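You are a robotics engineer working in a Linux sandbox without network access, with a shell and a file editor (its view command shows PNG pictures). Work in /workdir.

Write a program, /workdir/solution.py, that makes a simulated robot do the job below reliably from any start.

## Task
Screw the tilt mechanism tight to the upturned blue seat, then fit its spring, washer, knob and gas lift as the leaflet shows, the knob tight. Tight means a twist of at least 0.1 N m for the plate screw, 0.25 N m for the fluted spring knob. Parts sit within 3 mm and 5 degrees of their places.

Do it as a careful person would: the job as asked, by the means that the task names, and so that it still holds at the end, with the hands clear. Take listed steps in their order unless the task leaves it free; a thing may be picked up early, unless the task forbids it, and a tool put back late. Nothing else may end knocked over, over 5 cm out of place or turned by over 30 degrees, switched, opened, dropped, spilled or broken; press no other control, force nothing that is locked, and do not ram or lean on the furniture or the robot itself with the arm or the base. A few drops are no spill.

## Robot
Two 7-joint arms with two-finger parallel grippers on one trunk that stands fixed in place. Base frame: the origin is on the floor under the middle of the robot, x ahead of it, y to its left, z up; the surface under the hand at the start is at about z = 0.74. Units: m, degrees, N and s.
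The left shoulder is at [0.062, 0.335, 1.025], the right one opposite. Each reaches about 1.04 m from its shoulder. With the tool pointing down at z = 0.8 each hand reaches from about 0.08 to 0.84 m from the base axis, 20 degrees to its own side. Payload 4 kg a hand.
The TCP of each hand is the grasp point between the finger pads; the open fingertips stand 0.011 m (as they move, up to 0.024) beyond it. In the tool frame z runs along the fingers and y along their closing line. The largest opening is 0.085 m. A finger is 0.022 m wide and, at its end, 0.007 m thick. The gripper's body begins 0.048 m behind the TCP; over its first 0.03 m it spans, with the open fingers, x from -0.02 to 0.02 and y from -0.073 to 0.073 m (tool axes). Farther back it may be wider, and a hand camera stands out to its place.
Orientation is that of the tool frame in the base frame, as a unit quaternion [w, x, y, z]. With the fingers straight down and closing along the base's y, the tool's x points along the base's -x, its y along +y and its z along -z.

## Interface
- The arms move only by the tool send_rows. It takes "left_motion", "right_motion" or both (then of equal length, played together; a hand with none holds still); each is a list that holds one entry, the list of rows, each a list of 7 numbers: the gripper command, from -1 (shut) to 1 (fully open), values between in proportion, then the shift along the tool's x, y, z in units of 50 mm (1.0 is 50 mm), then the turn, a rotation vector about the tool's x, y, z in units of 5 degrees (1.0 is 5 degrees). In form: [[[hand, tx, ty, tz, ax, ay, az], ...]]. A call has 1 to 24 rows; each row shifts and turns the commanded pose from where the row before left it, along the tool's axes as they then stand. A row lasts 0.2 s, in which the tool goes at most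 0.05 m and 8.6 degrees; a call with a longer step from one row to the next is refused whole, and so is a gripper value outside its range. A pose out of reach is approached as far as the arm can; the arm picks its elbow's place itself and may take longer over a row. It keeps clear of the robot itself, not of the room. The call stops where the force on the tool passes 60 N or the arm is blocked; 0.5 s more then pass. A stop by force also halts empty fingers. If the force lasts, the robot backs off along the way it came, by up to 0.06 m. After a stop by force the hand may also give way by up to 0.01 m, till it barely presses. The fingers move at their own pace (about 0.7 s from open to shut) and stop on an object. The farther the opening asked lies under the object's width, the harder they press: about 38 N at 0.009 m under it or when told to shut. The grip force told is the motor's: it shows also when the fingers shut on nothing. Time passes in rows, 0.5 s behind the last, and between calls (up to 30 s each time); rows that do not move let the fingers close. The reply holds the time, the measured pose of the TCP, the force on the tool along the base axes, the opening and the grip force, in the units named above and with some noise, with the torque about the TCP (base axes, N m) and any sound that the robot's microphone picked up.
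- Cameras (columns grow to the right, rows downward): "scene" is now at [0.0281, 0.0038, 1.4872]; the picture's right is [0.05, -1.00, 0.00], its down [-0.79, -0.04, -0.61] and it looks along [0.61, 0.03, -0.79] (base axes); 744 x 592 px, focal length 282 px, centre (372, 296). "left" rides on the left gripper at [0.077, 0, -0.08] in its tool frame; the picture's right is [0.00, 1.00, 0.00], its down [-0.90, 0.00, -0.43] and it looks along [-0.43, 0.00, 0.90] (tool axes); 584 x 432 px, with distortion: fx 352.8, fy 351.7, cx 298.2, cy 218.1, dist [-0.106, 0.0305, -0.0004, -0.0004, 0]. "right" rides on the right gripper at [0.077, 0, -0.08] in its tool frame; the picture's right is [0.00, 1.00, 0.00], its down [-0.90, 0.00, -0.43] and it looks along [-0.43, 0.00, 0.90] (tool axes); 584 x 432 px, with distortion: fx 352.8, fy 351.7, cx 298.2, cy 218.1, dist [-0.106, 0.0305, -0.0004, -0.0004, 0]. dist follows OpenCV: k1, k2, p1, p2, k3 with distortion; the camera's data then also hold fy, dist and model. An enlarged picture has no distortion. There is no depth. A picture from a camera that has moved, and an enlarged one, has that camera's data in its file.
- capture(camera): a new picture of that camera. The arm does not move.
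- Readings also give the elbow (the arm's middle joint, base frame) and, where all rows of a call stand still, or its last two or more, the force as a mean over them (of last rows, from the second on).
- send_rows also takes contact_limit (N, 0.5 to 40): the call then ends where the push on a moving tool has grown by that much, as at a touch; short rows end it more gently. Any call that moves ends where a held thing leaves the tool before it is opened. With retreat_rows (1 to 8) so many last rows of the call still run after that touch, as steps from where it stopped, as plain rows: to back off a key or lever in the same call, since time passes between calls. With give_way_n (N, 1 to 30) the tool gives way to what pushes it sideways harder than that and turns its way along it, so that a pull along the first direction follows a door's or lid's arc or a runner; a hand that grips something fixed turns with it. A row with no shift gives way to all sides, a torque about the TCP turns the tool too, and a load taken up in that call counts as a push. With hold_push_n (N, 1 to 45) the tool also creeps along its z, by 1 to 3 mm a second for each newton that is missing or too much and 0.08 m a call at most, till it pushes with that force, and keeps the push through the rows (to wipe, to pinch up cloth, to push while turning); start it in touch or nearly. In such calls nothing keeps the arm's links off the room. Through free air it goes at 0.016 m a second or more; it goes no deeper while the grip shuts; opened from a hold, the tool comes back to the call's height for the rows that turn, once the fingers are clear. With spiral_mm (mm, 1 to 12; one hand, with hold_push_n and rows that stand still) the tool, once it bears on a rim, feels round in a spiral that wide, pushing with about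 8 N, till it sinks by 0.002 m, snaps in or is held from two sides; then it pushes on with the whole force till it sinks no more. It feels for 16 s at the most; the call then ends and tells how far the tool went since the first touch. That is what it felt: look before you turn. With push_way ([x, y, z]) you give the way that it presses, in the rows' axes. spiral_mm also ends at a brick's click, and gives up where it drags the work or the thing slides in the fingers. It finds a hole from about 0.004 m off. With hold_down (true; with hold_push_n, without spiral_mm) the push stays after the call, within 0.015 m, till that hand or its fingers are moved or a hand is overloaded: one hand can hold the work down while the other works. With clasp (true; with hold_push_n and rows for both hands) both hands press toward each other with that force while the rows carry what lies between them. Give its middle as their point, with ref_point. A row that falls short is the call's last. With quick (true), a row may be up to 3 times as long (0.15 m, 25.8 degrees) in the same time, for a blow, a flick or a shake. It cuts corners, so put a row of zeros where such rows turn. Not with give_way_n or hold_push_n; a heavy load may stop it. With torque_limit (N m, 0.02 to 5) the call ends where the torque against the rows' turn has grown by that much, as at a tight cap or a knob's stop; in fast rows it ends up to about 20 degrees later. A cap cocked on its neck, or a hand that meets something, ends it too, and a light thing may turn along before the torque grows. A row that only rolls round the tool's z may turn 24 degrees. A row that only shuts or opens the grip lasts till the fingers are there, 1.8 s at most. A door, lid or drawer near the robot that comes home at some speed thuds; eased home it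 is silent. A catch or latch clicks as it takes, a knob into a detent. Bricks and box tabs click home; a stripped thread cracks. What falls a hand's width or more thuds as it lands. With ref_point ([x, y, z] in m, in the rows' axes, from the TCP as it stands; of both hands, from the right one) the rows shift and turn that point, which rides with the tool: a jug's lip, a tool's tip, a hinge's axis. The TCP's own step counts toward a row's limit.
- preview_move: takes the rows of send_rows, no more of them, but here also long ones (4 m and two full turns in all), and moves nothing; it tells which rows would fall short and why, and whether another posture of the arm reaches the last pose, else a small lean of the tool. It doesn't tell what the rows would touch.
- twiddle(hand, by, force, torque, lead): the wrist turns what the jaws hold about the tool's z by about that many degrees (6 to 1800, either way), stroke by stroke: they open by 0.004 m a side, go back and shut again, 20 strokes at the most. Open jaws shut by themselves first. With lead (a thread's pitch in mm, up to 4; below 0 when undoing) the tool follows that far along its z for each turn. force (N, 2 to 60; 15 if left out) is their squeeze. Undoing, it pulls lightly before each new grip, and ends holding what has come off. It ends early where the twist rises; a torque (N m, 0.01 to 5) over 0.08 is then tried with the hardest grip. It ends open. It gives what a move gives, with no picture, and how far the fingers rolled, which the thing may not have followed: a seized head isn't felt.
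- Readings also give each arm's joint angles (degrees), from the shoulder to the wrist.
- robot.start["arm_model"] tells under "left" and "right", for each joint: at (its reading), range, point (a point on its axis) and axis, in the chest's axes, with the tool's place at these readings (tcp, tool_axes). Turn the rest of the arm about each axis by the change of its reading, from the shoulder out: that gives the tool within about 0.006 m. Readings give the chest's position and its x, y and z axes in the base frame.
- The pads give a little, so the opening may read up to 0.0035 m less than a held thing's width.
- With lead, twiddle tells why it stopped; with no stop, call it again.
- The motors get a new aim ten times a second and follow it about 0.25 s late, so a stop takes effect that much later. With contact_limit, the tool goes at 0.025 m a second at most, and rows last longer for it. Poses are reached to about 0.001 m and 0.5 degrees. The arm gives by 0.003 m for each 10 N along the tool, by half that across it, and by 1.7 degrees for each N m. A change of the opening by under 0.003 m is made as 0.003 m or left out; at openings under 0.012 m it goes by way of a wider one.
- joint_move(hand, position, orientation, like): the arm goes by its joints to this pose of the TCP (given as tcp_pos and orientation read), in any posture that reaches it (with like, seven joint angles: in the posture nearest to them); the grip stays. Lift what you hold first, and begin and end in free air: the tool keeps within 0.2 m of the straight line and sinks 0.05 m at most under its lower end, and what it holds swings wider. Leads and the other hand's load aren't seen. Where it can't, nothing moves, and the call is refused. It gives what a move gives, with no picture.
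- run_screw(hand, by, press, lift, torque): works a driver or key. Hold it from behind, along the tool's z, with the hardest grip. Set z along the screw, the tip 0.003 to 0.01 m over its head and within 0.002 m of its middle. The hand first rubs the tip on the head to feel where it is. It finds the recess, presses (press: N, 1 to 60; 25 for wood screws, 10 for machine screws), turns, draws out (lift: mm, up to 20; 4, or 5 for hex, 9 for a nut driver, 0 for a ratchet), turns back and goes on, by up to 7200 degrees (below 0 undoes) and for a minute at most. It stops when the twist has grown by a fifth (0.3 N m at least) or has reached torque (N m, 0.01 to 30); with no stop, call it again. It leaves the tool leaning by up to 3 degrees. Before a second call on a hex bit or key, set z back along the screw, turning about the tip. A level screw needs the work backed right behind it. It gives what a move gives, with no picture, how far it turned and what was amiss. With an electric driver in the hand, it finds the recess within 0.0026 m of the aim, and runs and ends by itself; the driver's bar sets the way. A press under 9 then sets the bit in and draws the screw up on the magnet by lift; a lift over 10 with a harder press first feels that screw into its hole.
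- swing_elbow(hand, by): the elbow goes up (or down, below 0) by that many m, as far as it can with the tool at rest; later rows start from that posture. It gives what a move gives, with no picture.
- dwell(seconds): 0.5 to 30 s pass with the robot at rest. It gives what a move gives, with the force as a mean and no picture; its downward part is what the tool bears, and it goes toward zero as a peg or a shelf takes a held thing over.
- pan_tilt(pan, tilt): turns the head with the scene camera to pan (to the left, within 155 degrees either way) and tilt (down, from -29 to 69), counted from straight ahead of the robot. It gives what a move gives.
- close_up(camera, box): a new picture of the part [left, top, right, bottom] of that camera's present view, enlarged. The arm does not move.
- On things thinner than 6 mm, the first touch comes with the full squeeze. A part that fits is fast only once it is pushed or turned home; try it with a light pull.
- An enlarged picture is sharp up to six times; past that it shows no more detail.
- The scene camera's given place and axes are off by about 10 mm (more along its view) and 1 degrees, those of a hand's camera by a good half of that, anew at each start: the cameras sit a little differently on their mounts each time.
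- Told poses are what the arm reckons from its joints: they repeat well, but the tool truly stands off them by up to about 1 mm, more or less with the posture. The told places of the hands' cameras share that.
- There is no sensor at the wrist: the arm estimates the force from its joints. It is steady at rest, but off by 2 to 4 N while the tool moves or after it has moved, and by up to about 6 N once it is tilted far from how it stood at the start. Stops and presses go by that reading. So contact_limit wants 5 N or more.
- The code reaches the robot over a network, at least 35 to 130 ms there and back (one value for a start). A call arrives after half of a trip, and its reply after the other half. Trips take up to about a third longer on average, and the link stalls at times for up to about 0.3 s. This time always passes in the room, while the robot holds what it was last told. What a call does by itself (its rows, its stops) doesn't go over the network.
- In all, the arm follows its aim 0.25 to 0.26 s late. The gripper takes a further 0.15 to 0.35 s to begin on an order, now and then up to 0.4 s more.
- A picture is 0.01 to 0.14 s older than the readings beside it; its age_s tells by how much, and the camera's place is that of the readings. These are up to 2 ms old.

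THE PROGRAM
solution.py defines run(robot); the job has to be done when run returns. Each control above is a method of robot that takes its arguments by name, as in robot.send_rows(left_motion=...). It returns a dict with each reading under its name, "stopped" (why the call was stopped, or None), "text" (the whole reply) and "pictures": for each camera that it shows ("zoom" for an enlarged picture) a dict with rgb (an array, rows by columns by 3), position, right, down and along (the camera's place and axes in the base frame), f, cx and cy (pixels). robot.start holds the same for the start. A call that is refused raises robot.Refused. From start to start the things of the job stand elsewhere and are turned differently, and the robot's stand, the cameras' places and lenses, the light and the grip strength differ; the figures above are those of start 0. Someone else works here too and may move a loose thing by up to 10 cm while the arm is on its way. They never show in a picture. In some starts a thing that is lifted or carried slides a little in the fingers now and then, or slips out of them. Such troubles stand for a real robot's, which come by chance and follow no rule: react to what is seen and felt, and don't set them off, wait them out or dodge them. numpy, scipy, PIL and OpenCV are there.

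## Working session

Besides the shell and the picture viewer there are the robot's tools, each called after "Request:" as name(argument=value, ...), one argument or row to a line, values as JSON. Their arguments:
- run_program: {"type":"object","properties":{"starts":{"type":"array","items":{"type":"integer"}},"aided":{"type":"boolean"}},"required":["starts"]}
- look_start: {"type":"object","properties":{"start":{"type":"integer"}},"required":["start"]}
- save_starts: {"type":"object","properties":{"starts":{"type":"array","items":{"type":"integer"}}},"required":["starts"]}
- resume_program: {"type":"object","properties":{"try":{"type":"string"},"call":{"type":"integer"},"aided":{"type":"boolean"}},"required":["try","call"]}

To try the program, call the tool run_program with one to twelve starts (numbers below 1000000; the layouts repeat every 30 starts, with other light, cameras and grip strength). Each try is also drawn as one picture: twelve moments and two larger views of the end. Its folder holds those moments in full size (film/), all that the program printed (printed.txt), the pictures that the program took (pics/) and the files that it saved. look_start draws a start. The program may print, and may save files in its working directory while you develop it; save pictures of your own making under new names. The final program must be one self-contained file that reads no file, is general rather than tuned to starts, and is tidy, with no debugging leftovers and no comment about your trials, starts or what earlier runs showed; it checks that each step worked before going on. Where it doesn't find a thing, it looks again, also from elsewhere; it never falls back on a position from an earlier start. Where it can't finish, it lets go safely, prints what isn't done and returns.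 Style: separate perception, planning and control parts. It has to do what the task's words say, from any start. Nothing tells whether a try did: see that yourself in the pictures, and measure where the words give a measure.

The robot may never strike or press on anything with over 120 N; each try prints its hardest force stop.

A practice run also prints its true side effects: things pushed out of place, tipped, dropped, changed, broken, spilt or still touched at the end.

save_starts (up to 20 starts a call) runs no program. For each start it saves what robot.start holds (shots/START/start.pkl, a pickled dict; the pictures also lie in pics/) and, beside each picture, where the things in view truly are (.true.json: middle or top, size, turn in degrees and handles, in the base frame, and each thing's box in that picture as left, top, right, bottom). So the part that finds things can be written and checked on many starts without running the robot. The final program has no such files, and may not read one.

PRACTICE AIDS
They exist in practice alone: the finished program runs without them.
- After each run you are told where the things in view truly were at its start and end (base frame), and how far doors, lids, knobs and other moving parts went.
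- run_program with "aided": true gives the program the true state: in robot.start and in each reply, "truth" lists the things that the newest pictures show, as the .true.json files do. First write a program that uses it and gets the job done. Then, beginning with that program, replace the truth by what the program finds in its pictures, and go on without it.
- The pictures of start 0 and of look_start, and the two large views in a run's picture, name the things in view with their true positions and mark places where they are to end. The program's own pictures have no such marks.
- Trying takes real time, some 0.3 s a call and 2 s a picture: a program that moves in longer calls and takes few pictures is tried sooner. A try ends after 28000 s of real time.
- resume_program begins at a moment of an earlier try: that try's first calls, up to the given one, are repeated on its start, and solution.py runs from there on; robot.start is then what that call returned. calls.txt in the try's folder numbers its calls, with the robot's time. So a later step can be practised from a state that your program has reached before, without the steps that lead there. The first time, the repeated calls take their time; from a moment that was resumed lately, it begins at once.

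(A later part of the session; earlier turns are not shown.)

Request:
run_program(
  starts=[73,74,75,76,77,78,79,80,81,82,83,84],
)

```text
start 73: the program ran to its end; ended at 1720 s after 1247 calls; force stops 0; side effects: none; picture: runs/055_start73/film.png
truly, at the start (base frame, m): blue task seat middle [0.648, 0.105, 0.767], turned -90.0 degrees; small tilt mechanism middle [0.621, 0.444, 0.798], turned -87.0 degrees; tilt spring middle [0.472, -0.321, 0.765], turned 142.0 degrees; spring washer middle [0.571, -0.275, 0.762], turned -88.0 degrees; short gas lift middle [0.769, 0.399, 0.871], turned -87.0 degrees; plate screw middle [0.48, -0.195, 0.753], turned -146.0 degrees; plate screw middle [0.473, -0.173, 0.749], turned -165.0 degrees; plate screw middle [0.531, -0.241, 0.753], turned -129.0 degrees; plate screw middle [0.527, -0.18, 0.753], turned 75.0 degrees; fluted spring knob middle [0.634, -0.213, 0.771], turned -88.0 degrees; electric cross screwdriver middle [0.754, -0.182, 0.899], turned -88.0 degrees; knob board middle [0.579, -0.215, 0.753], turned -88.0 degrees; way bar (green end pushed in: it drives in; red: o middle [0.749, -0.182, 0.848], slid to 0.005 (shut -0.005, open 0.005); cross screwdriver middle [0.757, -0.267, 0.841], turned -88.0 degrees
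truly, at the end (base frame, m): blue task seat middle [0.648, 0.104, 0.767], turned -90.0 degrees; small tilt mechanism middle [0.689, 0.103, 0.844], turned -90.0 degrees; tilt spring middle [0.648, 0.05, 0.844], turned -60.0 degrees; spring washer middle [0.648, 0.049, 0.868], turned -74.0 degrees; short gas lift middle [0.649, 0.135, 0.945], turned -41.0 degrees; plate screw middle [0.72, 0.016, 0.79], turned 165.0 degrees; plate screw middle [0.598, 0.191, 0.79], turned 73.0 degrees; plate screw middle [0.698, 0.191, 0.79], turned 9.0 degrees; plate screw middle [0.576, 0.015, 0.79], turned 82.0 degrees; fluted spring knob middle [0.649, 0.05, 0.894], turned -98.0 degrees
truly, parts that move: way bar (green end pushed in: it drives in; red: o slides from -5 (shut) to 5 (open) mm: 5 at the start, 5 to 5 on the way, 5 at the end; electric cross screwdriver shaft turns from 0 (shut) to 360 (open) degrees: -0.1 at the start, -7821.2 to -0.1 on the way, -7821.2 at the end
Done: finding the parts.
Done: putting the mechanism on the seat.
Done: finding the small parts.
Mishap: the screw is not where it was.
Done: screwing the mechanism tight.
Done: fitting the spring.
Done: fitting the washer.
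Done: fitting the knob.
Done: tightening the knob.
Done: fitting the gas lift.

start 74: the program ran to its end; ended at 1850 s after 1398 calls; force stops 0; side effects: none; picture: runs/055_start74/film.png
truly, at the start (base frame, m): blue task seat middle [0.683, 0.069, 0.767], turned -90.0 degrees; small tilt mechanism middle [0.643, 0.402, 0.798], turned -90.0 degrees; tilt spring middle [0.603, -0.195, 0.77], turned -90.0 degrees; spring washer middle [0.603, -0.315, 0.762], turned -90.0 degrees; short gas lift middle [0.788, 0.349, 0.871], turned -90.0 degrees; plate screw middle [0.58, -0.248, 0.753], turned -25.0 degrees; plate screw middle [0.5, -0.234, 0.744], turned 162.0 degrees; plate screw middle [0.699, -0.369, 0.744], turned -92.0 degrees; plate screw middle [0.559, -0.369, 0.744], turned -31.0 degrees; fluted spring knob middle [0.668, -0.255, 0.771], turned -90.0 degrees; knob board middle [0.613, -0.255, 0.753], turned -90.0 degrees; electric cross screwdriver middle [0.804, -0.203, 0.899], turned -91.0 degrees; cross screwdriver middle [0.803, -0.289, 0.841], turned -91.0 degrees; way bar (green end pushed in: it drives in; red: o middle [0.799, -0.203, 0.848], slid to 0.005 (shut -0.005, open 0.005)
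truly, at the end (base frame, m): blue task seat middle [0.683, 0.067, 0.767], turned -90.0 degrees; small tilt mechanism middle [0.723, 0.065, 0.844], turned -90.0 degrees; tilt spring middle [0.683, 0.012, 0.844], turned -14.0 degrees; spring washer middle [0.683, 0.011, 0.868], turned 166.0 degrees; short gas lift middle [0.683, 0.097, 0.945], turned -120.0 degrees; plate screw middle [0.611, -0.022, 0.79], turned 157.0 degrees; plate screw middle [0.733, 0.153, 0.79], turned -129.0 degrees; plate screw middle [0.633, 0.153, 0.79], turned 18.0 degrees; fluted spring knob middle [0.683, 0.012, 0.894], turned -46.0 degrees
truly, parts that move: way bar (green end pushed in: it drives in; red: o slides from -5 (shut) to 5 (open) mm: 5 at the start, 5 to 5 on the way, 5 at the end; electric cross screwdriver shaft turns from 0 (shut) to 360 (open) degrees: -0.1 at the start, -7980.2 to -0.1 on the way, -7980.2 at the end
Done: finding the parts.
Done: putting the mechanism on the seat.
Done: finding the small parts.
Mishap: the right arm was stopped: stopped in row 17 (right hand): the held thing left the tool; the commanded pose is now the measured one.
Mishap: the screw was missed.
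Done: screwing the mechanism tight.
Done: fitting the spring.
Done: fitting the washer.
Mishap: the right arm was stopped: stopped in row 5 (right hand): the held thing left the tool; the commanded pose is now the measured one.
Done: fitting the knob.
Done: tightening the knob.
Done: fitting the gas lift.

start 75: the program ran to its end; ended at 1172 s after 924 calls; force stops 0; side effects: none; picture: runs/055_start75/film.png
truly, at the start (base frame, m): blue task seat middle [0.648, 0.175, 0.767], turned -90.0 degrees; small tilt mechanism middle [0.614, 0.514, 0.798], turned -89.0 degrees; tilt spring middle [0.568, -0.089, 0.77], turned -90.0 degrees; spring washer middle [0.568, -0.209, 0.762], turned -90.0 degrees; short gas lift middle [0.759, 0.462, 0.871], turned -89.0 degrees; plate screw middle [0.641, -0.223, 0.753], turned 176.0 degrees; plate screw middle [0.469, -0.228, 0.744], turned 156.0 degrees; plate screw middle [0.503, -0.171, 0.761], turned -90.0 degrees; plate screw middle [0.474, -0.191, 0.749], turned -118.0 degrees; fluted spring knob middle [0.633, -0.149, 0.771], turned -90.0 degrees; electric cross screwdriver middle [0.756, -0.107, 0.899], turned -90.0 degrees; knob board middle [0.578, -0.149, 0.753], turned -90.0 degrees; cross screwdriver middle [0.757, -0.193, 0.841], turned -90.0 degrees; way bar (green end pushed in: it drives in; red: o middle [0.752, -0.107, 0.848], slid to 0.005 (shut -0.005, open 0.005)
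truly, at the end (base frame, m): blue task seat middle [0.648, 0.175, 0.767], turned -90.0 degrees; small tilt mechanism middle [0.688, 0.175, 0.844], turned -90.0 degrees; tilt spring middle [0.57, -0.089, 0.77], turned -89.0 degrees; spring washer middle [0.573, -0.208, 0.762], turned -89.0 degrees; short gas lift middle [0.759, 0.462, 0.871], turned -89.0 degrees; plate screw middle [0.698, 0.262, 0.795], turned 119.0 degrees; plate screw middle [0.475, -0.222, 0.744], turned 143.0 degrees; plate screw middle [0.576, 0.087, 0.795], turned -90.0 degrees; plate screw middle [0.72, 0.087, 0.795], turned -73.0 degrees; fluted spring knob middle [0.636, -0.148, 0.771], turned -89.0 degrees
truly, parts that move: way bar (green end pushed in: it drives in; red: o slides from -5 (shut) to 5 (open) mm: 5 at the start, 5 to 5 on the way, 5 at the end; electric cross screwdriver shaft turns from 0 (shut) to 360 (open) degrees: -0.1 at the start, -0.1 to -0.1 on the way, -0.1 at the end
Done: finding the parts.
Done: putting the mechanism on the seat.
Done: finding the small parts.
Mishap: the screw was missed.
Mishap: the screw is not where it was.
Mishap: no way was found to take the screw.
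Mishap: no way was found to take the screw.
Mishap: no way was found to take the screw.
Mishap: no way was found to take the screw.
Mishap: no way was found to take the screw.
Mishap: no way was found to take the screw.
Mishap: no way was found to take the screw.
Mishap: no way was found to take the screw.
Gave up: no way was found to take the screw. Not done: screwing the mechanism tight; fitting the spring; fitting the washer; fitting the knob; tightening the knob; fitting the gas lift.

start 76: the program ran to its end; ended at 1795 s after 1298 calls; force stops 0; side effects: none; picture: runs/055_start76/film.png
truly, at the start (base frame, m): blue task seat middle [0.648, 0.105, 0.767], turned -90.0 degrees; small tilt mechanism middle [0.608, 0.438, 0.798], turned -90.0 degrees; tilt spring middle [0.568, -0.16, 0.77], turned -90.0 degrees; spring washer middle [0.568, -0.28, 0.762], turned -90.0 degrees; short gas lift middle [0.753, 0.385, 0.871], turned -90.0 degrees; plate screw middle [0.467, -0.191, 0.744], turned 155.0 degrees; plate screw middle [0.549, -0.215, 0.753], turned 138.0 degrees; plate screw middle [0.462, -0.233, 0.744], turned -67.0 degrees; plate screw middle [0.631, -0.334, 0.744], turned 30.0 degrees; fluted spring knob middle [0.633, -0.22, 0.771], turned -90.0 degrees; knob board middle [0.578, -0.22, 0.753], turned -90.0 degrees; electric cross screwdriver middle [0.756, -0.178, 0.899], turned -90.0 degrees; cross screwdriver middle [0.757, -0.264, 0.841], turned -90.0 degrees; way bar (green end pushed in: it drives in; red: o middle [0.752, -0.178, 0.848], slid to 0.005 (shut -0.005, open 0.005)
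truly, at the end (base frame, m): blue task seat middle [0.65, 0.108, 0.767], turned -90.0 degrees; small tilt mechanism middle [0.692, 0.107, 0.844], turned -89.0 degrees; tilt spring middle [0.652, 0.053, 0.844], turned -90.0 degrees; spring washer middle [0.652, 0.053, 0.868], turned -75.0 degrees; short gas lift middle [0.652, 0.138, 0.945], turned -45.0 degrees; plate screw middle [0.6, 0.194, 0.79], turned -98.0 degrees; plate screw middle [0.579, 0.019, 0.79], turned 120.0 degrees; plate screw middle [0.7, 0.195, 0.79], turned -18.0 degrees; plate screw middle [0.723, 0.02, 0.79], turned -91.0 degrees; fluted spring knob middle [0.652, 0.053, 0.894], turned -41.0 degrees
truly, parts that move: way bar (green end pushed in: it drives in; red: o slides from -5 (shut) to 5 (open) mm: 5 at the start, 5 to 5 on the way, 5 at the end; electric cross screwdriver shaft turns from 0 (shut) to 360 (open) degrees: -0.1 at the start, -7679.9 to -0.1 on the way, -7679.9 at the end
Done: finding the parts.
Done: putting the mechanism on the seat.
Done: finding the small parts.
Done: screwing the mechanism tight.
Done: fitting the spring.
Done: fitting the washer.
Done: fitting the knob.
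Done: tightening the knob.
Done: fitting the gas lift.

start 77: the program ran to its end; ended at 1737 s after 1272 calls; force stops 0; side effects: none; picture: runs/055_start77/film.png
truly, at the start (base frame, m): blue task seat middle [0.648, -0.037, 0.767], turned -90.0 degrees; small tilt mechanism middle [0.608, 0.296, 0.798], turned -90.0 degrees; tilt spring middle [0.568, -0.301, 0.77], turned -90.0 degrees; spring washer middle [0.568, -0.421, 0.762], turned -90.0 degrees; short gas lift middle [0.753, 0.243, 0.871], turned -90.0 degrees; plate screw middle [0.479, -0.47, 0.744], turned -80.0 degrees; plate screw middle [0.525, -0.445, 0.753], turned 32.0 degrees; plate screw middle [0.606, -0.469, 0.749], turned -113.0 degrees; plate screw middle [0.536, -0.371, 0.753], turned -106.0 degrees; fluted spring knob middle [0.633, -0.361, 0.771], turned -90.0 degrees; electric cross screwdriver middle [0.755, -0.325, 0.899], turned -89.0 degrees; knob board middle [0.578, -0.361, 0.753], turned -90.0 degrees; cross screwdriver middle [0.757, -0.411, 0.841], turned -89.0 degrees; way bar (green end pushed in: it drives in; red: o middle [0.75, -0.325, 0.848], slid to 0.005 (shut -0.005, open 0.005)
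truly, at the end (base frame, m): blue task seat middle [0.652, -0.038, 0.767], turned -90.0 degrees; small tilt mechanism middle [0.692, -0.038, 0.844], turned -90.0 degrees; tilt spring middle [0.652, -0.091, 0.844], turned -90.0 degrees; spring washer middle [0.651, -0.091, 0.868], turned -90.0 degrees; short gas lift middle [0.652, -0.006, 0.945], turned -120.0 degrees; plate screw middle [0.602, 0.049, 0.79], turned 142.0 degrees; plate screw middle [0.702, 0.049, 0.79], turned 36.0 degrees; plate screw middle [0.58, -0.126, 0.79], turned 163.0 degrees; plate screw middle [0.724, -0.126, 0.79], turned 151.0 degrees; fluted spring knob middle [0.651, -0.091, 0.894], turned -102.0 degrees; knob board middle [0.578, -0.361, 0.753], turned -90.0 degrees
truly, parts that move: way bar (green end pushed in: it drives in; red: o slides from -5 (shut) to 5 (open) mm: 5 at the start, 5 to 5 on the way, 5 at the end; electric cross screwdriver shaft turns from 0 (shut) to 360 (open) degrees: -0.1 at the start, -7831.4 to -0.1 on the way, -7831.4 at the end
Done: finding the parts.
Done: putting the mechanism on the seat.
Done: finding the small parts.
Mishap: the screw does not go in.
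Done: screwing the mechanism tight.
Done: fitting the spring.
Done: fitting the washer.
Done: fitting the knob.
Done: tightening the knob.
Done: fitting the gas lift.

start 78: the program ran to its end; ended at 1769 s after 1294 calls; force stops 0; side effects: none; picture: runs/055_start78/film.png
truly, at the start (base frame, m): blue task seat middle [0.648, 0.034, 0.767], turned -90.0 degrees; small tilt mechanism middle [0.608, 0.367, 0.798], turned -90.0 degrees; tilt spring middle [0.568, -0.231, 0.77], turned -90.0 degrees; spring washer middle [0.568, -0.351, 0.762], turned -90.0 degrees; short gas lift middle [0.753, 0.314, 0.871], turned -90.0 degrees; plate screw middle [0.457, -0.317, 0.744], turned -104.0 degrees; plate screw middle [0.526, -0.322, 0.753], turned -168.0 degrees; plate screw middle [0.617, -0.371, 0.753], turned -102.0 degrees; plate screw middle [0.547, -0.301, 0.753], turned -118.0 degrees; fluted spring knob middle [0.633, -0.291, 0.771], turned -90.0 degrees; knob board middle [0.578, -0.291, 0.753], turned -90.0 degrees; electric cross screwdriver middle [0.764, -0.241, 0.899], turned -95.0 degrees; way bar (green end pushed in: it drives in; red: o middle [0.76, -0.24, 0.848], slid to 0.005 (shut -0.005, open 0.005); cross screwdriver middle [0.758, -0.327, 0.841], turned -95.0 degrees
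truly, at the end (base frame, m): blue task seat middle [0.648, 0.034, 0.767], turned -90.0 degrees; small tilt mechanism middle [0.688, 0.033, 0.844], turned -90.0 degrees; tilt spring middle [0.648, -0.019, 0.844], turned -91.0 degrees; spring washer middle [0.648, -0.019, 0.868], turned -100.0 degrees; short gas lift middle [0.648, 0.066, 0.945], turned -135.0 degrees; plate screw middle [0.576, -0.054, 0.79], turned 113.0 degrees; plate screw middle [0.598, 0.121, 0.79], turned -170.0 degrees; plate screw middle [0.698, 0.121, 0.79], turned -1.0 degrees; plate screw middle [0.72, -0.054, 0.79], turned -171.0 degrees; fluted spring knob middle [0.648, -0.019, 0.894], turned -102.0 degrees
truly, parts that move: way bar (green end pushed in: it drives in; red: o slides from -5 (shut) to 5 (open) mm: 5 at the start, 5 to 5 on the way, 5 at the end; electric cross screwdriver shaft turns from 0 (shut) to 360 (open) degrees: -0.1 at the start, -7737.2 to -0.1 on the way, -7737.2 at the end
Done: finding the parts.
Done: putting the mechanism on the seat.
Done: finding the small parts.
Mishap: the screw was missed.
Done: screwing the mechanism tight.
Done: fitting the spring.
Done: fitting the washer.
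Done: fitting the knob.
Done: tightening the knob.
Done: fitting the gas lift.

start 79: the program ran to its end; ended at 1402 s after 1005 calls; force stops 0; side effects: none; picture: runs/055_start79/film.png
truly, at the start (base frame, m): blue task seat middle [0.683, -0.072, 0.767], turned -90.0 degrees; small tilt mechanism middle [0.638, 0.269, 0.798], turned -92.0 degrees; tilt spring middle [0.603, -0.337, 0.77], turned -90.0 degrees; spring washer middle [0.603, -0.457, 0.762], turned -90.0 degrees; short gas lift middle [0.781, 0.212, 0.871], turned -92.0 degrees; plate screw middle [0.49, -0.398, 0.744], turned -13.0 degrees; plate screw middle [0.562, -0.426, 0.753], turned -172.0 degrees; plate screw middle [0.508, -0.478, 0.749], turned 157.0 degrees; plate screw middle [0.664, -0.476, 0.753], turned -2.0 degrees; fluted spring knob middle [0.668, -0.397, 0.771], turned -90.0 degrees; mechanism board middle [0.668, 0.271, 0.764], turned -92.0 degrees
truly, at the end (base frame, m): blue task seat middle [0.683, -0.072, 0.767], turned -90.0 degrees; small tilt mechanism middle [0.724, -0.072, 0.844], turned -90.0 degrees; tilt spring middle [0.683, -0.125, 0.844], turned -90.0 degrees; spring washer middle [0.683, -0.125, 0.868], turned -90.0 degrees; short gas lift middle [0.683, -0.04, 0.945], turned -121.0 degrees; plate screw middle [0.611, -0.161, 0.79], turned -27.0 degrees; plate screw middle [0.633, 0.014, 0.79], turned 87.0 degrees; plate screw middle [0.733, 0.014, 0.79], turned -66.0 degrees; fluted spring knob middle [0.683, -0.125, 0.894], turned -99.0 degrees
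truly, parts that move: way bar (green end pushed in: it drives in; red: o slides from -5 (shut) to 5 (open) mm: 5 at the start, 5 to 5 on the way, 5 at the end; electric cross screwdriver shaft turns from 0 (shut) to 360 (open) degrees: -0.1 at the start, -8289.4 to -0.1 on the way, -8289.4 at the end
Done: finding the parts.
Done: putting the mechanism on the seat.
Done: finding the small parts.
Done: screwing the mechanism tight.
Done: fitting the spring.
Done: fitting the washer.
Done: fitting the knob.
Done: tightening the knob.
Done: fitting the gas lift.

start 80: the program ran to its end; ended at 1437 s after 1006 calls; force stops 0; side effects: none; picture: runs/055_start80/film.png
truly, at the start (base frame, m): blue task seat middle [0.648, -0.037, 0.767], turned -90.0 degrees; small tilt mechanism middle [0.608, 0.296, 0.798], turned -90.0 degrees; tilt spring middle [0.568, -0.301, 0.77], turned -90.0 degrees; spring washer middle [0.568, -0.421, 0.762], turned -90.0 degrees; short gas lift middle [0.753, 0.243, 0.871], turned -90.0 degrees; plate screw middle [0.525, -0.32, 0.753], turned 107.0 degrees; plate screw middle [0.602, -0.474, 0.752], turned -99.0 degrees; plate screw middle [0.645, -0.451, 0.753], turned -47.0 degrees; plate screw middle [0.514, -0.474, 0.752], turned -4.0 degrees; fluted spring knob middle [0.633, -0.361, 0.771], turned -90.0 degrees; electric cross screwdriver middle [0.754, -0.33, 0.899], turned -88.0 degrees; cross screwdriver middle [0.758, -0.416, 0.841], turned -88.0 degrees; knob board middle [0.578, -0.361, 0.753], turned -90.0 degrees; way bar (green end pushed in: it drives in; red: o middle [0.75, -0.33, 0.848], slid to 0.005 (shut -0.005, open 0.005); electric cross screwdriver shaft middle [0.755, -0.33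, 0.795], turned to -0.1 degrees (shut 0.0, open 360.0); tool block middle [0.757, -0.372, 0.775], turned -88.0 degrees
truly, at the end (base frame, m): blue task seat middle [0.647, -0.037, 0.767], turned -90.0 degrees; small tilt mechanism middle [0.687, -0.038, 0.844], turned -90.0 degrees; tilt spring middle [0.647, -0.091, 0.844], turned -90.0 degrees; spring washer middle [0.648, -0.09, 0.868], turned -92.0 degrees; short gas lift middle [0.647, -0.006, 0.945], turned -121.0 degrees; plate screw middle [0.598, 0.05, 0.79], turned 89.0 degrees; plate screw middle [0.698, 0.049, 0.79], turned -41.0 degrees; plate screw middle [0.575, -0.125, 0.79], turned 148.0 degrees; fluted spring knob middle [0.647, -0.091, 0.894], turned -103.0 degrees; knob board middle [0.578, -0.361, 0.753], turned -90.0 degrees; electric cross screwdriver middle [0.758, -0.33, 0.899], turned -88.0 degrees
truly, parts that move: way bar (green end pushed in: it drives in; red: o slides from -5 (shut) to 5 (open) mm: 5 at the start, 5 to 5 on the way, 5 at the end; electric cross screwdriver shaft turns from 0 (shut) to 360 (open) degrees: -0.1 at the start, -8079.3 to -0.1 on the way, -8079.3 at the end
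Done: finding the parts.
Done: putting the mechanism on the seat.
Done: finding the small parts.
Done: screwing the mechanism tight.
Done: fitting the spring.
Done: fitting the washer.
Done: fitting the knob.
Done: tightening the knob.
Done: fitting the gas lift.

start 81: the program ran to its end; ended at 1557 s after 1081 calls; force stops 0; side effects: none; picture: runs/055_start81/film.png
truly, at the start (base frame, m): blue task seat middle [0.648, 0.105, 0.767], turned -90.0 degrees; small tilt mechanism middle [0.608, 0.438, 0.798], turned -90.0 degrees; tilt spring middle [0.568, -0.16, 0.77], turned -90.0 degrees; spring washer middle [0.568, -0.28, 0.762], turned -90.0 degrees; short gas lift middle [0.753, 0.385, 0.871], turned -90.0 degrees; plate screw middle [0.503, -0.154, 0.761], turned -90.0 degrees; plate screw middle [0.641, -0.341, 0.744], turned -29.0 degrees; plate screw middle [0.535, -0.21, 0.753], turned -177.0 degrees; plate screw middle [0.497, -0.329, 0.744], turned -130.0 degrees; fluted spring knob middle [0.633, -0.22, 0.771], turned -90.0 degrees; electric cross screwdriver middle [0.756, -0.178, 0.899], turned -90.0 degrees; knob board middle [0.578, -0.22, 0.753], turned -90.0 degrees; way bar (green end pushed in: it drives in; red: o middle [0.752, -0.178, 0.848], slid to 0.005 (shut -0.005, open 0.005); cross screwdriver middle [0.757, -0.264, 0.841], turned -90.0 degrees
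truly, at the end (base frame, m): blue task seat middle [0.648, 0.105, 0.767], turned -90.0 degrees; small tilt mechanism middle [0.689, 0.105, 0.844], turned -90.0 degrees; tilt spring middle [0.649, 0.051, 0.844], turned -90.0 degrees; spring washer middle [0.649, 0.052, 0.868], turned -75.0 degrees; short gas lift middle [0.648, 0.137, 0.945], turned -45.0 degrees; plate screw middle [0.576, 0.016, 0.79], turned -152.0 degrees; plate screw middle [0.698, 0.191, 0.79], turned 68.0 degrees; plate screw middle [0.72, 0.016, 0.79], turned 174.0 degrees; plate screw middle [0.598, 0.191, 0.79], turned -97.0 degrees; fluted spring knob middle [0.649, 0.052, 0.894], turned -71.0 degrees
truly, parts that move: way bar (green end pushed in: it drives in; red: o slides from -5 (shut) to 5 (open) mm: 5 at the start, 5 to 5 on the way, 5 at the end; electric cross screwdriver shaft turns from 0 (shut) to 360 (open) degrees: -0.1 at the start, -7760.5 to -0.1 on the way, -7760.5 at the end
Done: finding the parts.
Done: putting the mechanism on the seat.
Done: finding the small parts.
Mishap: the right arm was stopped: stopped in row 3 (right hand): the held thing left the tool; the commanded pose is now the measured one.
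Done: screwing the mechanism tight.
Done: fitting the spring.
Done: fitting the washer.
Done: fitting the knob.
Done: tightening the knob.
Done: fitting the gas lift.

start 82: the program ran to its end; ended at 1337 s after 881 calls; force stops 0; side effects: none; picture: runs/055_start82/film.png
truly, at the start (base frame, m): blue task seat middle [0.648, 0.034, 0.767], turned -90.0 degrees; small tilt mechanism middle [0.608, 0.367, 0.798], turned -90.0 degrees; tilt spring middle [0.568, -0.231, 0.77], turned -90.0 degrees; spring washer middle [0.568, -0.351, 0.762], turned -90.0 degrees; short gas lift middle [0.753, 0.314, 0.871], turned -90.0 degrees; plate screw middle [0.503, -0.225, 0.761], turned -90.0 degrees; plate screw middle [0.542, -0.3, 0.753], turned 132.0 degrees; plate screw middle [0.647, -0.405, 0.744], turned 25.0 degrees; plate screw middle [0.503, -0.357, 0.761], turned -90.0 degrees; fluted spring knob middle [0.633, -0.291, 0.771], turned -90.0 degrees; electric cross screwdriver middle [0.756, -0.248, 0.899], turned -90.0 degrees; knob board middle [0.578, -0.291, 0.753], turned -90.0 degrees; way bar (green end pushed in: it drives in; red: o middle [0.752, -0.248, 0.848], slid to 0.005 (shut -0.005, open 0.005); cross screwdriver middle [0.757, -0.334, 0.841], turned -90.0 degrees
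truly, at the end (base frame, m): blue task seat middle [0.648, 0.034, 0.767], turned -90.0 degrees; small tilt mechanism middle [0.688, 0.033, 0.844], turned -90.0 degrees; tilt spring middle [0.648, -0.02, 0.844], turned -151.0 degrees; spring washer middle [0.648, -0.02, 0.868], turned -90.0 degrees; short gas lift middle [0.647, 0.065, 0.945], turned -135.0 degrees; plate screw middle [0.698, 0.121, 0.79], turned -169.0 degrees; plate screw middle [0.719, -0.055, 0.79], turned 171.0 degrees; plate screw middle [0.598, 0.121, 0.79], turned -33.0 degrees; plate screw middle [0.575, -0.054, 0.79], turned -165.0 degrees; fluted spring knob middle [0.647, -0.02, 0.894], turned -130.0 degrees
truly, parts that move: way bar (green end pushed in: it drives in; red: o slides from -5 (shut) to 5 (open) mm: 5 at the start, 5 to 5 on the way, 5 at the end; electric cross screwdriver shaft turns from 0 (shut) to 360 (open) degrees: -0.1 at the start, -7690.5 to -0.1 on the way, -7690.5 at the end
Done: finding the parts.
Done: putting the mechanism on the seat.
Done: finding the small parts.
Done: screwing the mechanism tight.
Done: fitting the spring.
Done: fitting the washer.
Done: fitting the knob.
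Done: tightening the knob.
Done: fitting the gas lift.

start 83: the program ran to its end; ended at 2324 s after 1679 calls; force stops 0; side effects: none; picture: runs/055_start83/film.png
truly, at the start (base frame, m): blue task seat middle [0.718, 0.105, 0.767], turned -90.0 degrees; small tilt mechanism middle [0.677, 0.445, 0.798], turned -92.0 degrees; tilt spring middle [0.638, -0.16, 0.77], turned -90.0 degrees; spring washer middle [0.638, -0.28, 0.762], turned -90.0 degrees; short gas lift middle [0.82, 0.386, 0.871], turned -92.0 degrees; plate screw middle [0.596, -0.218, 0.753], turned 146.0 degrees; plate screw middle [0.543, -0.23, 0.744], turned 143.0 degrees; plate screw middle [0.739, -0.338, 0.744], turned -64.0 degrees; plate screw middle [0.658, -0.328, 0.749], turned -108.0 degrees; fluted spring knob middle [0.703, -0.22, 0.771], turned -90.0 degrees
truly, at the end (base frame, m): blue task seat middle [0.718, 0.105, 0.767], turned -90.0 degrees; small tilt mechanism middle [0.758, 0.105, 0.844], turned -90.0 degrees; tilt spring middle [0.717, 0.051, 0.844], turned -90.0 degrees; spring washer middle [0.717, 0.052, 0.868], turned -42.0 degrees; short gas lift middle [0.718, 0.137, 0.945], turned -123.0 degrees; plate screw middle [0.79, 0.016, 0.79], turned 162.0 degrees; plate screw middle [0.668, 0.192, 0.79], turned 162.0 degrees; plate screw middle [0.768, 0.191, 0.79], turned -76.0 degrees; plate screw middle [0.646, 0.017, 0.79], turned 137.0 degrees; fluted spring knob middle [0.718, 0.052, 0.894], turned -87.0 degrees
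truly, parts that move: way bar (green end pushed in: it drives in; red: o slides from -5 (shut) to 5 (open) mm: 5 at the start, 5 to 5 on the way, 5 at the end; electric cross screwdriver shaft turns from 0 (shut) to 360 (open) degrees: -0.1 at the start, -7712.6 to -0.1 on the way, -7712.6 at the end
Done: finding the parts.
Mishap: the mechanism's holes do not meet the seat's.
Done: putting the mechanism on the seat.
Done: finding the small parts.
Mishap: something is in the way of the fingers at the screw.
Done: screwing the mechanism tight.
Done: fitting the spring.
Done: fitting the washer.
Done: fitting the knob.
Done: tightening the knob.
Done: fitting the gas lift.

start 84: the program ran to its end; ended at 1631 s after 1157 calls; force stops 0; side effects: none; picture: runs/055_start84/film.png
truly, at the start (base frame, m): blue task seat middle [0.718, 0.105, 0.767], turned -90.0 degrees; small tilt mechanism middle [0.679, 0.438, 0.798], turned -90.0 degrees; tilt spring middle [0.638, -0.16, 0.77], turned -90.0 degrees; spring washer middle [0.638, -0.28, 0.762], turned -90.0 degrees; short gas lift middle [0.824, 0.385, 0.871], turned -90.0 degrees; plate screw middle [0.617, -0.344, 0.744], turned -37.0 degrees; plate screw middle [0.553, -0.254, 0.753], turned -141.0 degrees; plate screw middle [0.538, -0.283, 0.744], turned -178.0 degrees; plate screw middle [0.726, -0.282, 0.753], turned 65.0 degrees; fluted spring knob middle [0.703, -0.22, 0.771], turned -90.0 degrees
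truly, at the end (base frame, m): blue task seat middle [0.719, 0.105, 0.767], turned -90.0 degrees; small tilt mechanism middle [0.759, 0.105, 0.844], turned -90.0 degrees; tilt spring middle [0.719, 0.051, 0.844], turned -90.0 degrees; spring washer middle [0.719, 0.052, 0.868], turned -106.0 degrees; short gas lift middle [0.719, 0.136, 0.945], turned -120.0 degrees; plate screw middle [0.647, 0.016, 0.79], turned 101.0 degrees; plate screw middle [0.669, 0.191, 0.79], turned 142.0 degrees; plate screw middle [0.791, 0.016, 0.79], turned -87.0 degrees; plate screw middle [0.769, 0.191, 0.79], turned 23.0 degrees; fluted spring knob middle [0.719, 0.051, 0.894], turned -92.0 degrees
truly, parts that move: way bar (green end pushed in: it drives in; red: o slides from -5 (shut) to 5 (open) mm: 5 at the start, 5 to 5 on the way, 5 at the end; electric cross screwdriver shaft turns from 0 (shut) to 360 (open) degrees: -0.1 at the start, -7805.8 to -0.1 on the way, -7805.8 at the end
Done: finding the parts.
Done: putting the mechanism on the seat.
Done: finding the small parts.
Done: screwing the mechanism tight.
Done: fitting the spring.
Done: fitting the washer.
Done: fitting the knob.
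Done: tightening the knob.
Done: fitting the gas lift.
```

```bash
cd /workdir && md5sum solution.py old/solution_v055.py && ls runs/055_start75 && ls runs/055_start75/pics | wc -l && cat dev/pics.py && tail -60 runs/055_start75/calls.txt | cut -c1-150
```

```text
539121c15de40505c3f550472cb0e02f  solution.py
539121c15de40505c3f550472cb0e02f  old/solution_v055.py
calls.txt
film
film.png
pics
printed.txt
solution.py
328
# usage: pics.py RUN first last [cols] [w]: the program's own pictures of a clean run
import sys,glob,os,cv2,numpy as np,re
run,a,b=sys.argv[1],int(sys.argv[2]),int(sys.argv[3]);cols=int(sys.argv[4]) if len(sys.argv)>4 else 6;w=int(sys.argv[5]) if len(sys.argv)>5 else 320
fs=sorted((int(os.path.basename(f).split('_')[0]),f) for f in glob.glob(f'/workdir/runs/{run}/pics/*.png'))
fs=[(n,f) for n,f in fs if a<=n<=b];h=w*432//584
W=np.zeros((h*((len(fs)+cols-1)//cols),w*cols,3),np.uint8)
for k,(n,f) in enumerate(fs):
    im=cv2.resize(cv2.imread(f),(w,h),interpolation=cv2.INTER_AREA);im=(255*(im/255.)**0.75).astype(np.uint8);cv2.putText(im,str(n),(4,16),0,0.55,(0,255,255),2)
    W[k//cols*h:k//cols*h+h,k%cols*w:k%cols*w+w]=im
cv2.imwrite('/workdir/pics/s.png',W);print(len(fs))
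865 1091.3 s send_rows
866 1091.4 s close_up
867 1091.6 s preview_move
868 1094.8 s send_rows
869 1095.8 s send_rows
870 1098.5 s joint_move
871 1098.5 s preview_move
872 1101.9 s send_rows
873 1102.8 s send_rows
874 1102.9 s close_up
875 1104.3 s send_rows
876 1104.4 s close_up
877 1105.8 s send_rows
878 1105.9 s close_up
879 1112.3 s preview_move
880 1115.4 s send_rows
881 1116.4 s send_rows
882 1116.5 s preview_move
883 1119.3 s send_rows
884 1120.3 s send_rows
885 1120.3 s close_up
886 1120.5 s preview_move
887 1122.5 s send_rows
888 1122.5 s close_up
889 1122.9 s preview_move
890 1126.0 s send_rows
891 1127.0 s send_rows
892 1127.2 s preview_move
893 1127.3 s preview_move
894 1130.2 s send_rows
895 1130.3 s close_up
896 1131.7 s send_rows
897 1131.8 s close_up
898 1133.2 s send_rows
899 1133.3 s close_up
900 1139.6 s preview_move
901 1142.4 s send_rows
902 1143.3 s send_rows
903 1143.5 s preview_move
904 1146.2 s send_rows
905 1147.2 s send_rows
906 1147.3 s close_up
907 1147.4 s preview_move
908 1149.2 s send_rows
909 1150.2 s send_rows
910 1150.2 s close_up
911 1150.6 s preview_move
912 1153.8 s send_rows
913 1154.7 s send_rows
914 1154.9 s preview_move
915 1155.0 s preview_move
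916 1157.8 s send_rows
917 1157.9 s close_up
918 1159.2 s send_rows
919 1159.3 s close_up
920 1160.7 s send_rows
921 1160.8 s close_up
922 1167.6 s preview_move
923 1170.6 s send_rows
924 1171.5 s send_rows
```

View /workdir/runs/055_start75/film.png

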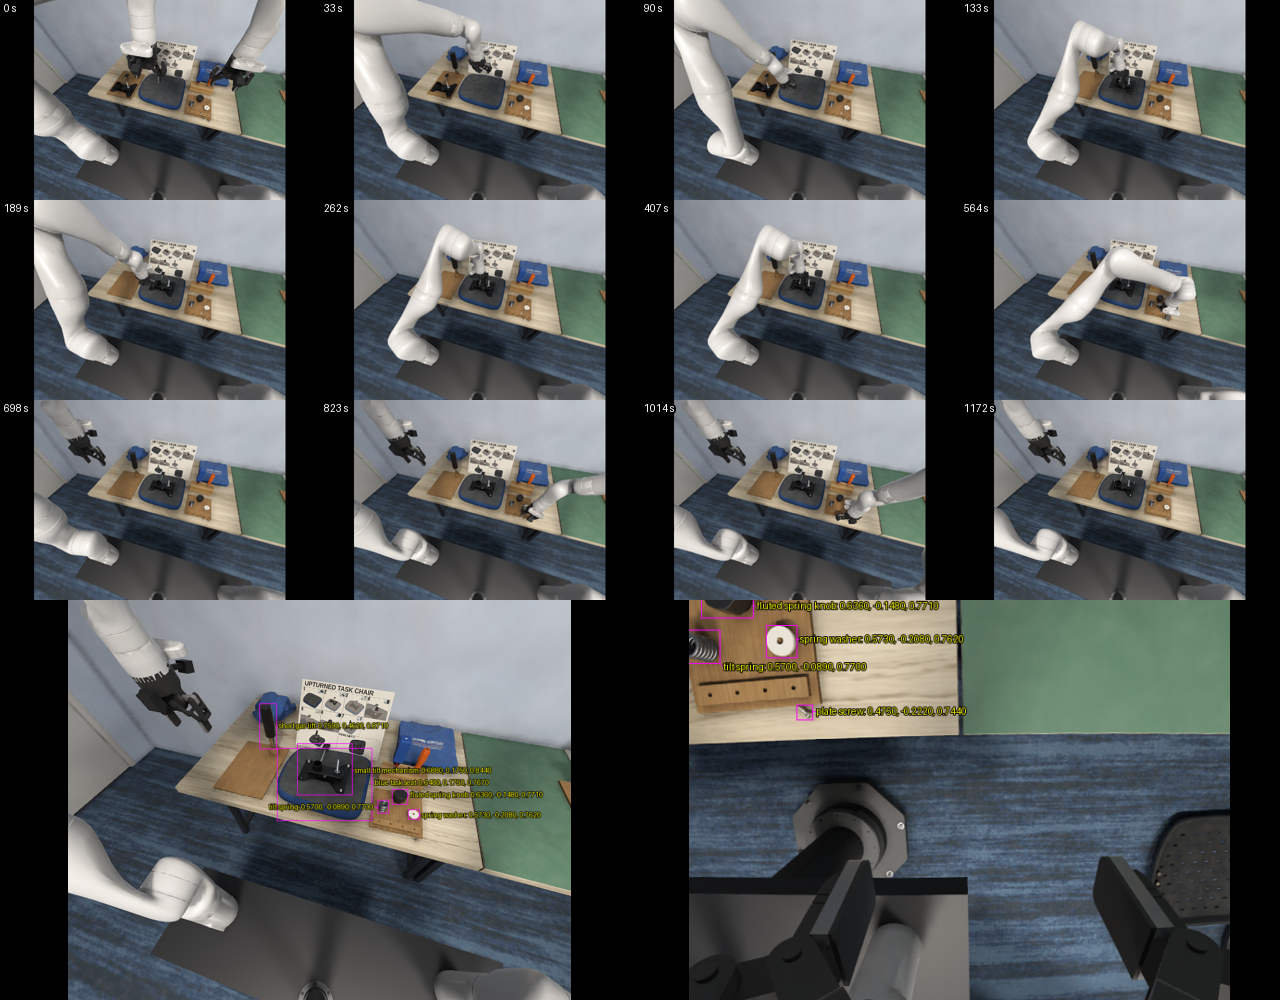

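```bash
cd /workdir && cat src/c3_grips.py
```

```text
# ---- Grips, and how to take a round thing from one pose to another ----

class Grip:
    """A way to hold a thing: the tool's pose in its frame, and the point that the pads pinch."""

    def __init__(self, pivot, axes, inset, width, aside=0.0, play=10.0, cost=0.0):
        self.pivot, self.cost = np.array(pivot, float) * MM, cost
        self.width, self.opening = width * MM, min((width + play) * MM, WIDEST)
        self.pinch = np.array([aside * MM, 0, pad_rear(self.width) + PAD_LENGTH - inset * MM])
        self.tool = Pose(self.pivot - axes @ self.pinch, axes)


MECHANISM_GRIPS = [Grip([0, -15, 13], tool_axes(-90, pitch), 4.5, 58, play=18, cost=pitch / 60)
                   for pitch in (12, 19, 26)]
SOCKET_GRIPS = [Grip([0, 32.3, 46], tool_axes(yaw, pitch), 6, 39, play=18, cost=2 + abs(yaw) / 60)
                for yaw in range(-90, 91, 30) for pitch in (40, 25)]
# The driver is held low enough for its tip to be seen, the heavy gas lift high enough to hang.
STANDING_GRIPS = {DRIVER: Grip([0, 0, 132], tool_axes(0, 45), 16, 42, play=28),
                  GAS_LIFT: Grip([0, 0, 168], tool_axes(0, 45), 12, 49, play=30)}


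def fallen_grips(kind, pitches):
    grips = [Grip([0, 0, height], tool_axes(0, pitch), inset, kind.width / MM, 0, play, cost)
             for pitch in pitches
             for height in ((150, 135, 175) if kind is FALLEN_DRIVER else (165, 180, 150))
             for inset, play, cost in ((9, 30, 0), (4, 20, 1))]
    return [grip for grip in grips if room(kind.shape, laden_cloud(grip.opening), grip.tool) > -MM]


@functools.cache
def fitting_grips(kind):
    """Grips that leave the foot free to go into a hole or over the stud."""
    pitches = [0] + [sign * pitch for pitch in (15, 25, 30, 35, 41, 47, 53) for sign in (1, -1)]
    if kind in UPRIGHT:
        return fallen_grips(kind, (45, 54, 62))
    if kind is SCREW:
        return [Grip([0, 0, 21.6], tool_axes(0, pitch), 3.0, 11, aside, play, cost + 0.1 * bool(aside))
                for pitch in pitches if pitch >= -15
                for aside in (0, 7.5, -7.5) for play, cost in ((10, 0), (5, 0.5))]
    height, inset = {SPRING: (31, 10), WASHER: (3.5, 2.6), KNOB: (30, 11)}[kind]
    return [Grip([0, 0, height], tool_axes(0, pitch), inset, kind.width / MM, aside, 14, abs(aside) / 20)
            for pitch in pitches for aside in ((0, 7, -7) if kind is WASHER else (0,))]


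@functools.cache
def loose_grips(kind):
    """Grips that serve to lay a thing down somewhere else."""
    pitches = [sign * pitch for pitch in (45, 60, 75, 90, 110, 135, 160) for sign in (1, -1)]
    if kind in UPRIGHT:
        return fallen_grips(kind, pitches)
    if kind is not SCREW:
        return [Grip(kind.middle / MM + (kind is KNOB) * 8 * UP, tool_axes(0, pitch),
                     2.6 if kind is WASHER else 8, kind.width / MM, 0, 14) for pitch in pitches]
    sideways = [Grip([0, 0, height], turn(X, skew) @ tool_axes(0, pitch), inset, width, aside, play,
                     cost + abs(skew) / 15)
                for height, inset, width in ((21.6, 3.2, 11), (10, 2.2, 6)) for pitch in pitches
                for aside in (0, 7.5, -7.5) for play, cost in ((10, 0), (5, 0.5))
                for skew in ((0, 20, -20) if abs(pitch) in (75, 90) else (0,))]
    lengthwise = [Grip([0, 0, 12], turn(X, roll) @ tool_axes(yaw + skew, 0), 3.4, 24.5, aside, 7,
                       1.5 + abs(skew) / 15 + abs(aside) / 10)
                  for roll in (81, 100, 62) for yaw in (0, 180) for skew in (0, 16, -16)
                  for aside in (0, 6, -6, 8.5, -8.5)]
    return lengthwise + [grip for grip in sideways if room(
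        kind.shape, laden_cloud(grip.opening), grip.tool) > MM and (grip.width > 0.01 or room(
            kind.shape, laden_cloud(grip.width + 3 * MM), grip.tool) > 0)]


def turned_round(pose, step=15):
    """A round thing's pose at all turns about its axis, starting with its y level."""
    side = np.cross(UP, pose.axis) if 3 < pose.tilt < 177 else np.cross(pose.axis, X)
    side = unit(side)
    axes = np.column_stack([np.cross(side, pose.axis), side, pose.axis])
    return [Pose(pose.p, axes @ turn(UP, a)) for a in range(0, 360, step)]


def alike(thing):
    """The poses that a round thing may be taken to have; some are the same either way up."""
    poses = [thing.pose]
    if thing.kind in (SPRING, WASHER):
        poses.append(thing.pose.turned(turn(thing.pose.R[:, 0], 180), thing.middle))
    return poses


def hand_poses(reach, obstacles, grip, poses, count):
    """The best few (cost, tool pose) for a grip on a thing at any of the poses."""
    axes = np.array([pose.R for pose in poses]) @ grip.tool.R
    leans, rolls = np.degrees([np.arccos(np.clip(-axes[:, 2, 2], -1, 1)),
                               np.arcsin(np.clip(np.abs(axes[:, 2, 1]), 0, 1))])
    options = []
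    for k in np.flatnonzero((leans < 63) & (rolls < 35)):
        tool = poses[k] @ grip.tool
        strain = reach.strain(tool)
        if strain < 1:
            options.append((grip.cost / 2 + (leans[k] / 45) ** 2 + (rolls[k] / 15) ** 2 + strain ** 2,
                            tool))
    cloud, found = laden_cloud(grip.opening), []
    for cost, tool in sorted(options, key=lambda option: option[0]):
        spare = room(obstacles, cloud, tool.shifted(1.2 * MM * UP))
        if spare > 0 and all(room(obstacles, cloud, tool.shifted(z * UP)) > 0 for z in (0.012, 0.035)):
            found.append((cost + 1.5 / (1 + spare / MM), tool))
            if len(found) == count:
                break
    return found


Transfer = collections.namedtuple("Transfer", "cost side thing grip take leave rise")


def plan_transfer(reaches, world, things, grips, goals, rise, limit=np.inf):
    """The cheapest way to take one of the things to one of the goals, or None.

    rise is how far over the goal the thing has to arrive. Grips that have failed cost more.
    """
    leaves, options = {}, []
    for (side, reach), thing in itertools.product(reaches.items(), things):
        obstacles = world.obstacles(thing)
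        poses = [pose for start in alike(thing) for pose in turned_round(start)]
        for grip in grips:
            takes = hand_poses(reach, obstacles, grip, poses, 4)
            if takes and (side, grip) not in leaves:
                leaves[side, grip] = hand_poses(reach, obstacles, grip, goals, 6)
            doubt = 0.4 * len(thing.failed) + 1.5 * thing.failed.count(grip)
            options += [Transfer(doubt + first + second + abs(twist(take, leave)) / 300,
                                 side, thing, grip, take, leave, rise)
                        for first, take in takes for second, leave in leaves[side, grip]]
    attains = functools.cache(lambda side, pose, rise: reaches[side].attains(pose, rise))
    for option in sorted(options, key=lambda option: option.cost):
        if (option.cost < limit and attains(option.side, option.take, 0.035)
                and attains(option.side, option.leave, rise)):
            return option
    return None


def resting_poses(reach, world, thing, site, upright=True):
    """Poses at free spots from which an arm can easily take a thing up again."""
    kind, poses = thing.kind, []
    tilt = 90 if kind is not SCREW else np.clip(thing.pose.tilt - 55, 81, None)
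    for spot in world.free_spots(thing, site):
        if kind is WASHER or upright and kind in (SPRING, KNOB) and thing.pose.tilt < 120:
            poses.append(Pose(spot))
            continue
        for yaw in (0, 35, -35) + (75, -75) * (kind in UPRIGHT):
            pose = lying(spot, reach.toward(spot) + 180 + yaw, tilt)
            pose = pose if kind in UPRIGHT else leaning(kind, spot, pose.axis)
            poses.append(pose.shifted((spot[2] + MM - pose(kind.skin)[:, 2].min()) * UP))
    return [pose for pose in poses if distance(world.obstacles(thing), pose(kind.skin)).min() > -MM]


def plan_resting(reaches, world, thing, poses):
    """The cheapest way to lay a thing down at one of the poses, or None."""
    goals = [turned for pose in poses for turned in turned_round(pose)]
    return plan_transfer(reaches, world, [thing], loose_grips(thing.kind) + fitting_grips(thing.kind),
                         goals, 0.012) if poses else None


def plan_clearing(reaches, world, thing):
    """A move that lays aside a small part which crowds the thing, or None."""
    for other, site in itertools.product(world.neighbours(thing), (PARTS_BOARD, SEAT)):
        poses = resting_poses(reaches["right"], world, other, site)
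        plan = plan_resting(reaches, world, other,
                            [pose for pose in poses if norm(pose.p - thing.middle) > 0.07])
        if plan:
            return plan
    return None


def plan_fitting(reaches, world, things, goal, rise):
    """The next move toward having one of the things at the goal (or None), and whether it is the last.

    A thing that cannot go there directly is first laid down by the parts board, where it can be
    taken better; if that has not helped, at a place from which the goal is known to be in reach.
    Where it cannot be taken at all, its neighbours have to make room.
    """
    kind = things[0].kind

    def to_goal(choice):
        return plan_transfer(reaches, world, choice, fitting_grips(kind),
                             [goal] if kind is FALLEN_DRIVER else turned_round(goal), rise)

    to_rest = functools.partial(plan_resting, reaches, world)
    direct = to_goal(things)
    if direct and direct.cost < 4.5 + direct.thing.moves:
        return direct, True
    for thing, site in itertools.product([thing for thing in things if thing.moves], SPARE_ROOM):
        onward = to_goal([Thing(kind, pose) for reach in reaches.values()
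                          for pose in resting_poses(reach, world, thing, site)])
        plan = onward and onward.cost < 3.5 + thing.moves and to_rest(thing, [onward.thing.pose])
        if plan:
            return plan, False
    for site, upright in ((PARTS_BOARD, True), (PARTS_BOARD, False), (SEAT, True), (SEAT, False)):
        plans = [to_rest(thing, resting_poses(reaches["right"], world, thing, site, upright))
                 for thing in things if thing.moves <= min(other.moves for other in things) + 1]
        if any(plans):
            return min(filter(None, plans), key=lambda plan: plan.cost + plan.thing.moves), False
        if direct:
            return direct, True
    return next(filter(None, (plan_clearing(reaches, world, thing) for thing in things)), None), False


def plan_turn(reach, obstacles, grip, poses, rise, wishes=()):
    """The easiest tool pose for a grip on a thing at any of the poses that meets most wishes."""
    best = None
    for _, tool in hand_poses(reach, obstacles, grip, poses, 14):
        if reach.attains(tool, rise):
            met = [bool(wish(tool)) for wish in wishes]
            if all(met):
                return tool
            if best is None or met > best[0]:
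                best = met, tool
    if best is None:
        raise Failure("the place is out of reach")
    return best[1]


def plan_carry(reaches, obstacles, grips, start, goal):
    """The arm and the grip that are best for bringing the mechanism from one pose to another."""
    for side, reach in reaches.items():
        for grip in sorted(grips, key=lambda grip: grip.cost + reach.strain(goal @ grip.tool)):
            take, leave, cloud = start @ grip.tool, goal @ grip.tool, laden_cloud(grip.opening)
            free = grip in MECHANISM_GRIPS or all(
                room(obstacles, cloud, take.shifted(z * UP)) > 0 for z in (0, 0.02, 0.05))
            if free and reach.attains(take, 0.09) and reach.attains(leave, 0.03):
                return side, grip
    raise Failure("the tilt mechanism is out of reach")


def plan_stroke(reaches, obstacles, knob):
    """The arm, the grip and the tool poses of a long clockwise stroke round the knob's axis."""
    for pitch, span in ((0, 150), (-12, 120), (-20, 120), (12, 90), (-28, 90), (20, 60), (-36, 60)):
        grip = Grip([0, 0, 30], tool_axes(0, pitch), 11, 53, play=15)
        strokes = [(side, [Pose(knob, turn(UP, first - a)) @ grip.tool for a in range(0, span + 1, 30)])
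                   for side in reaches for first in range(0, 360, 20)]
        strokes.sort(key=lambda stroke: max(map(reaches[stroke[0]].strain, stroke[1])))
        for side, poses in strokes:
            if (max(map(reaches[side].strain, poses)) < 0.9
                    and all(room(obstacles, laden_cloud(grip.opening), pose) > 0 for pose in poses)
                    and reaches[side].postures_for([poses[0].shifted(0.04 * UP), *poses])):
                return side, grip, poses
    raise Failure("the knob is out of reach")
```

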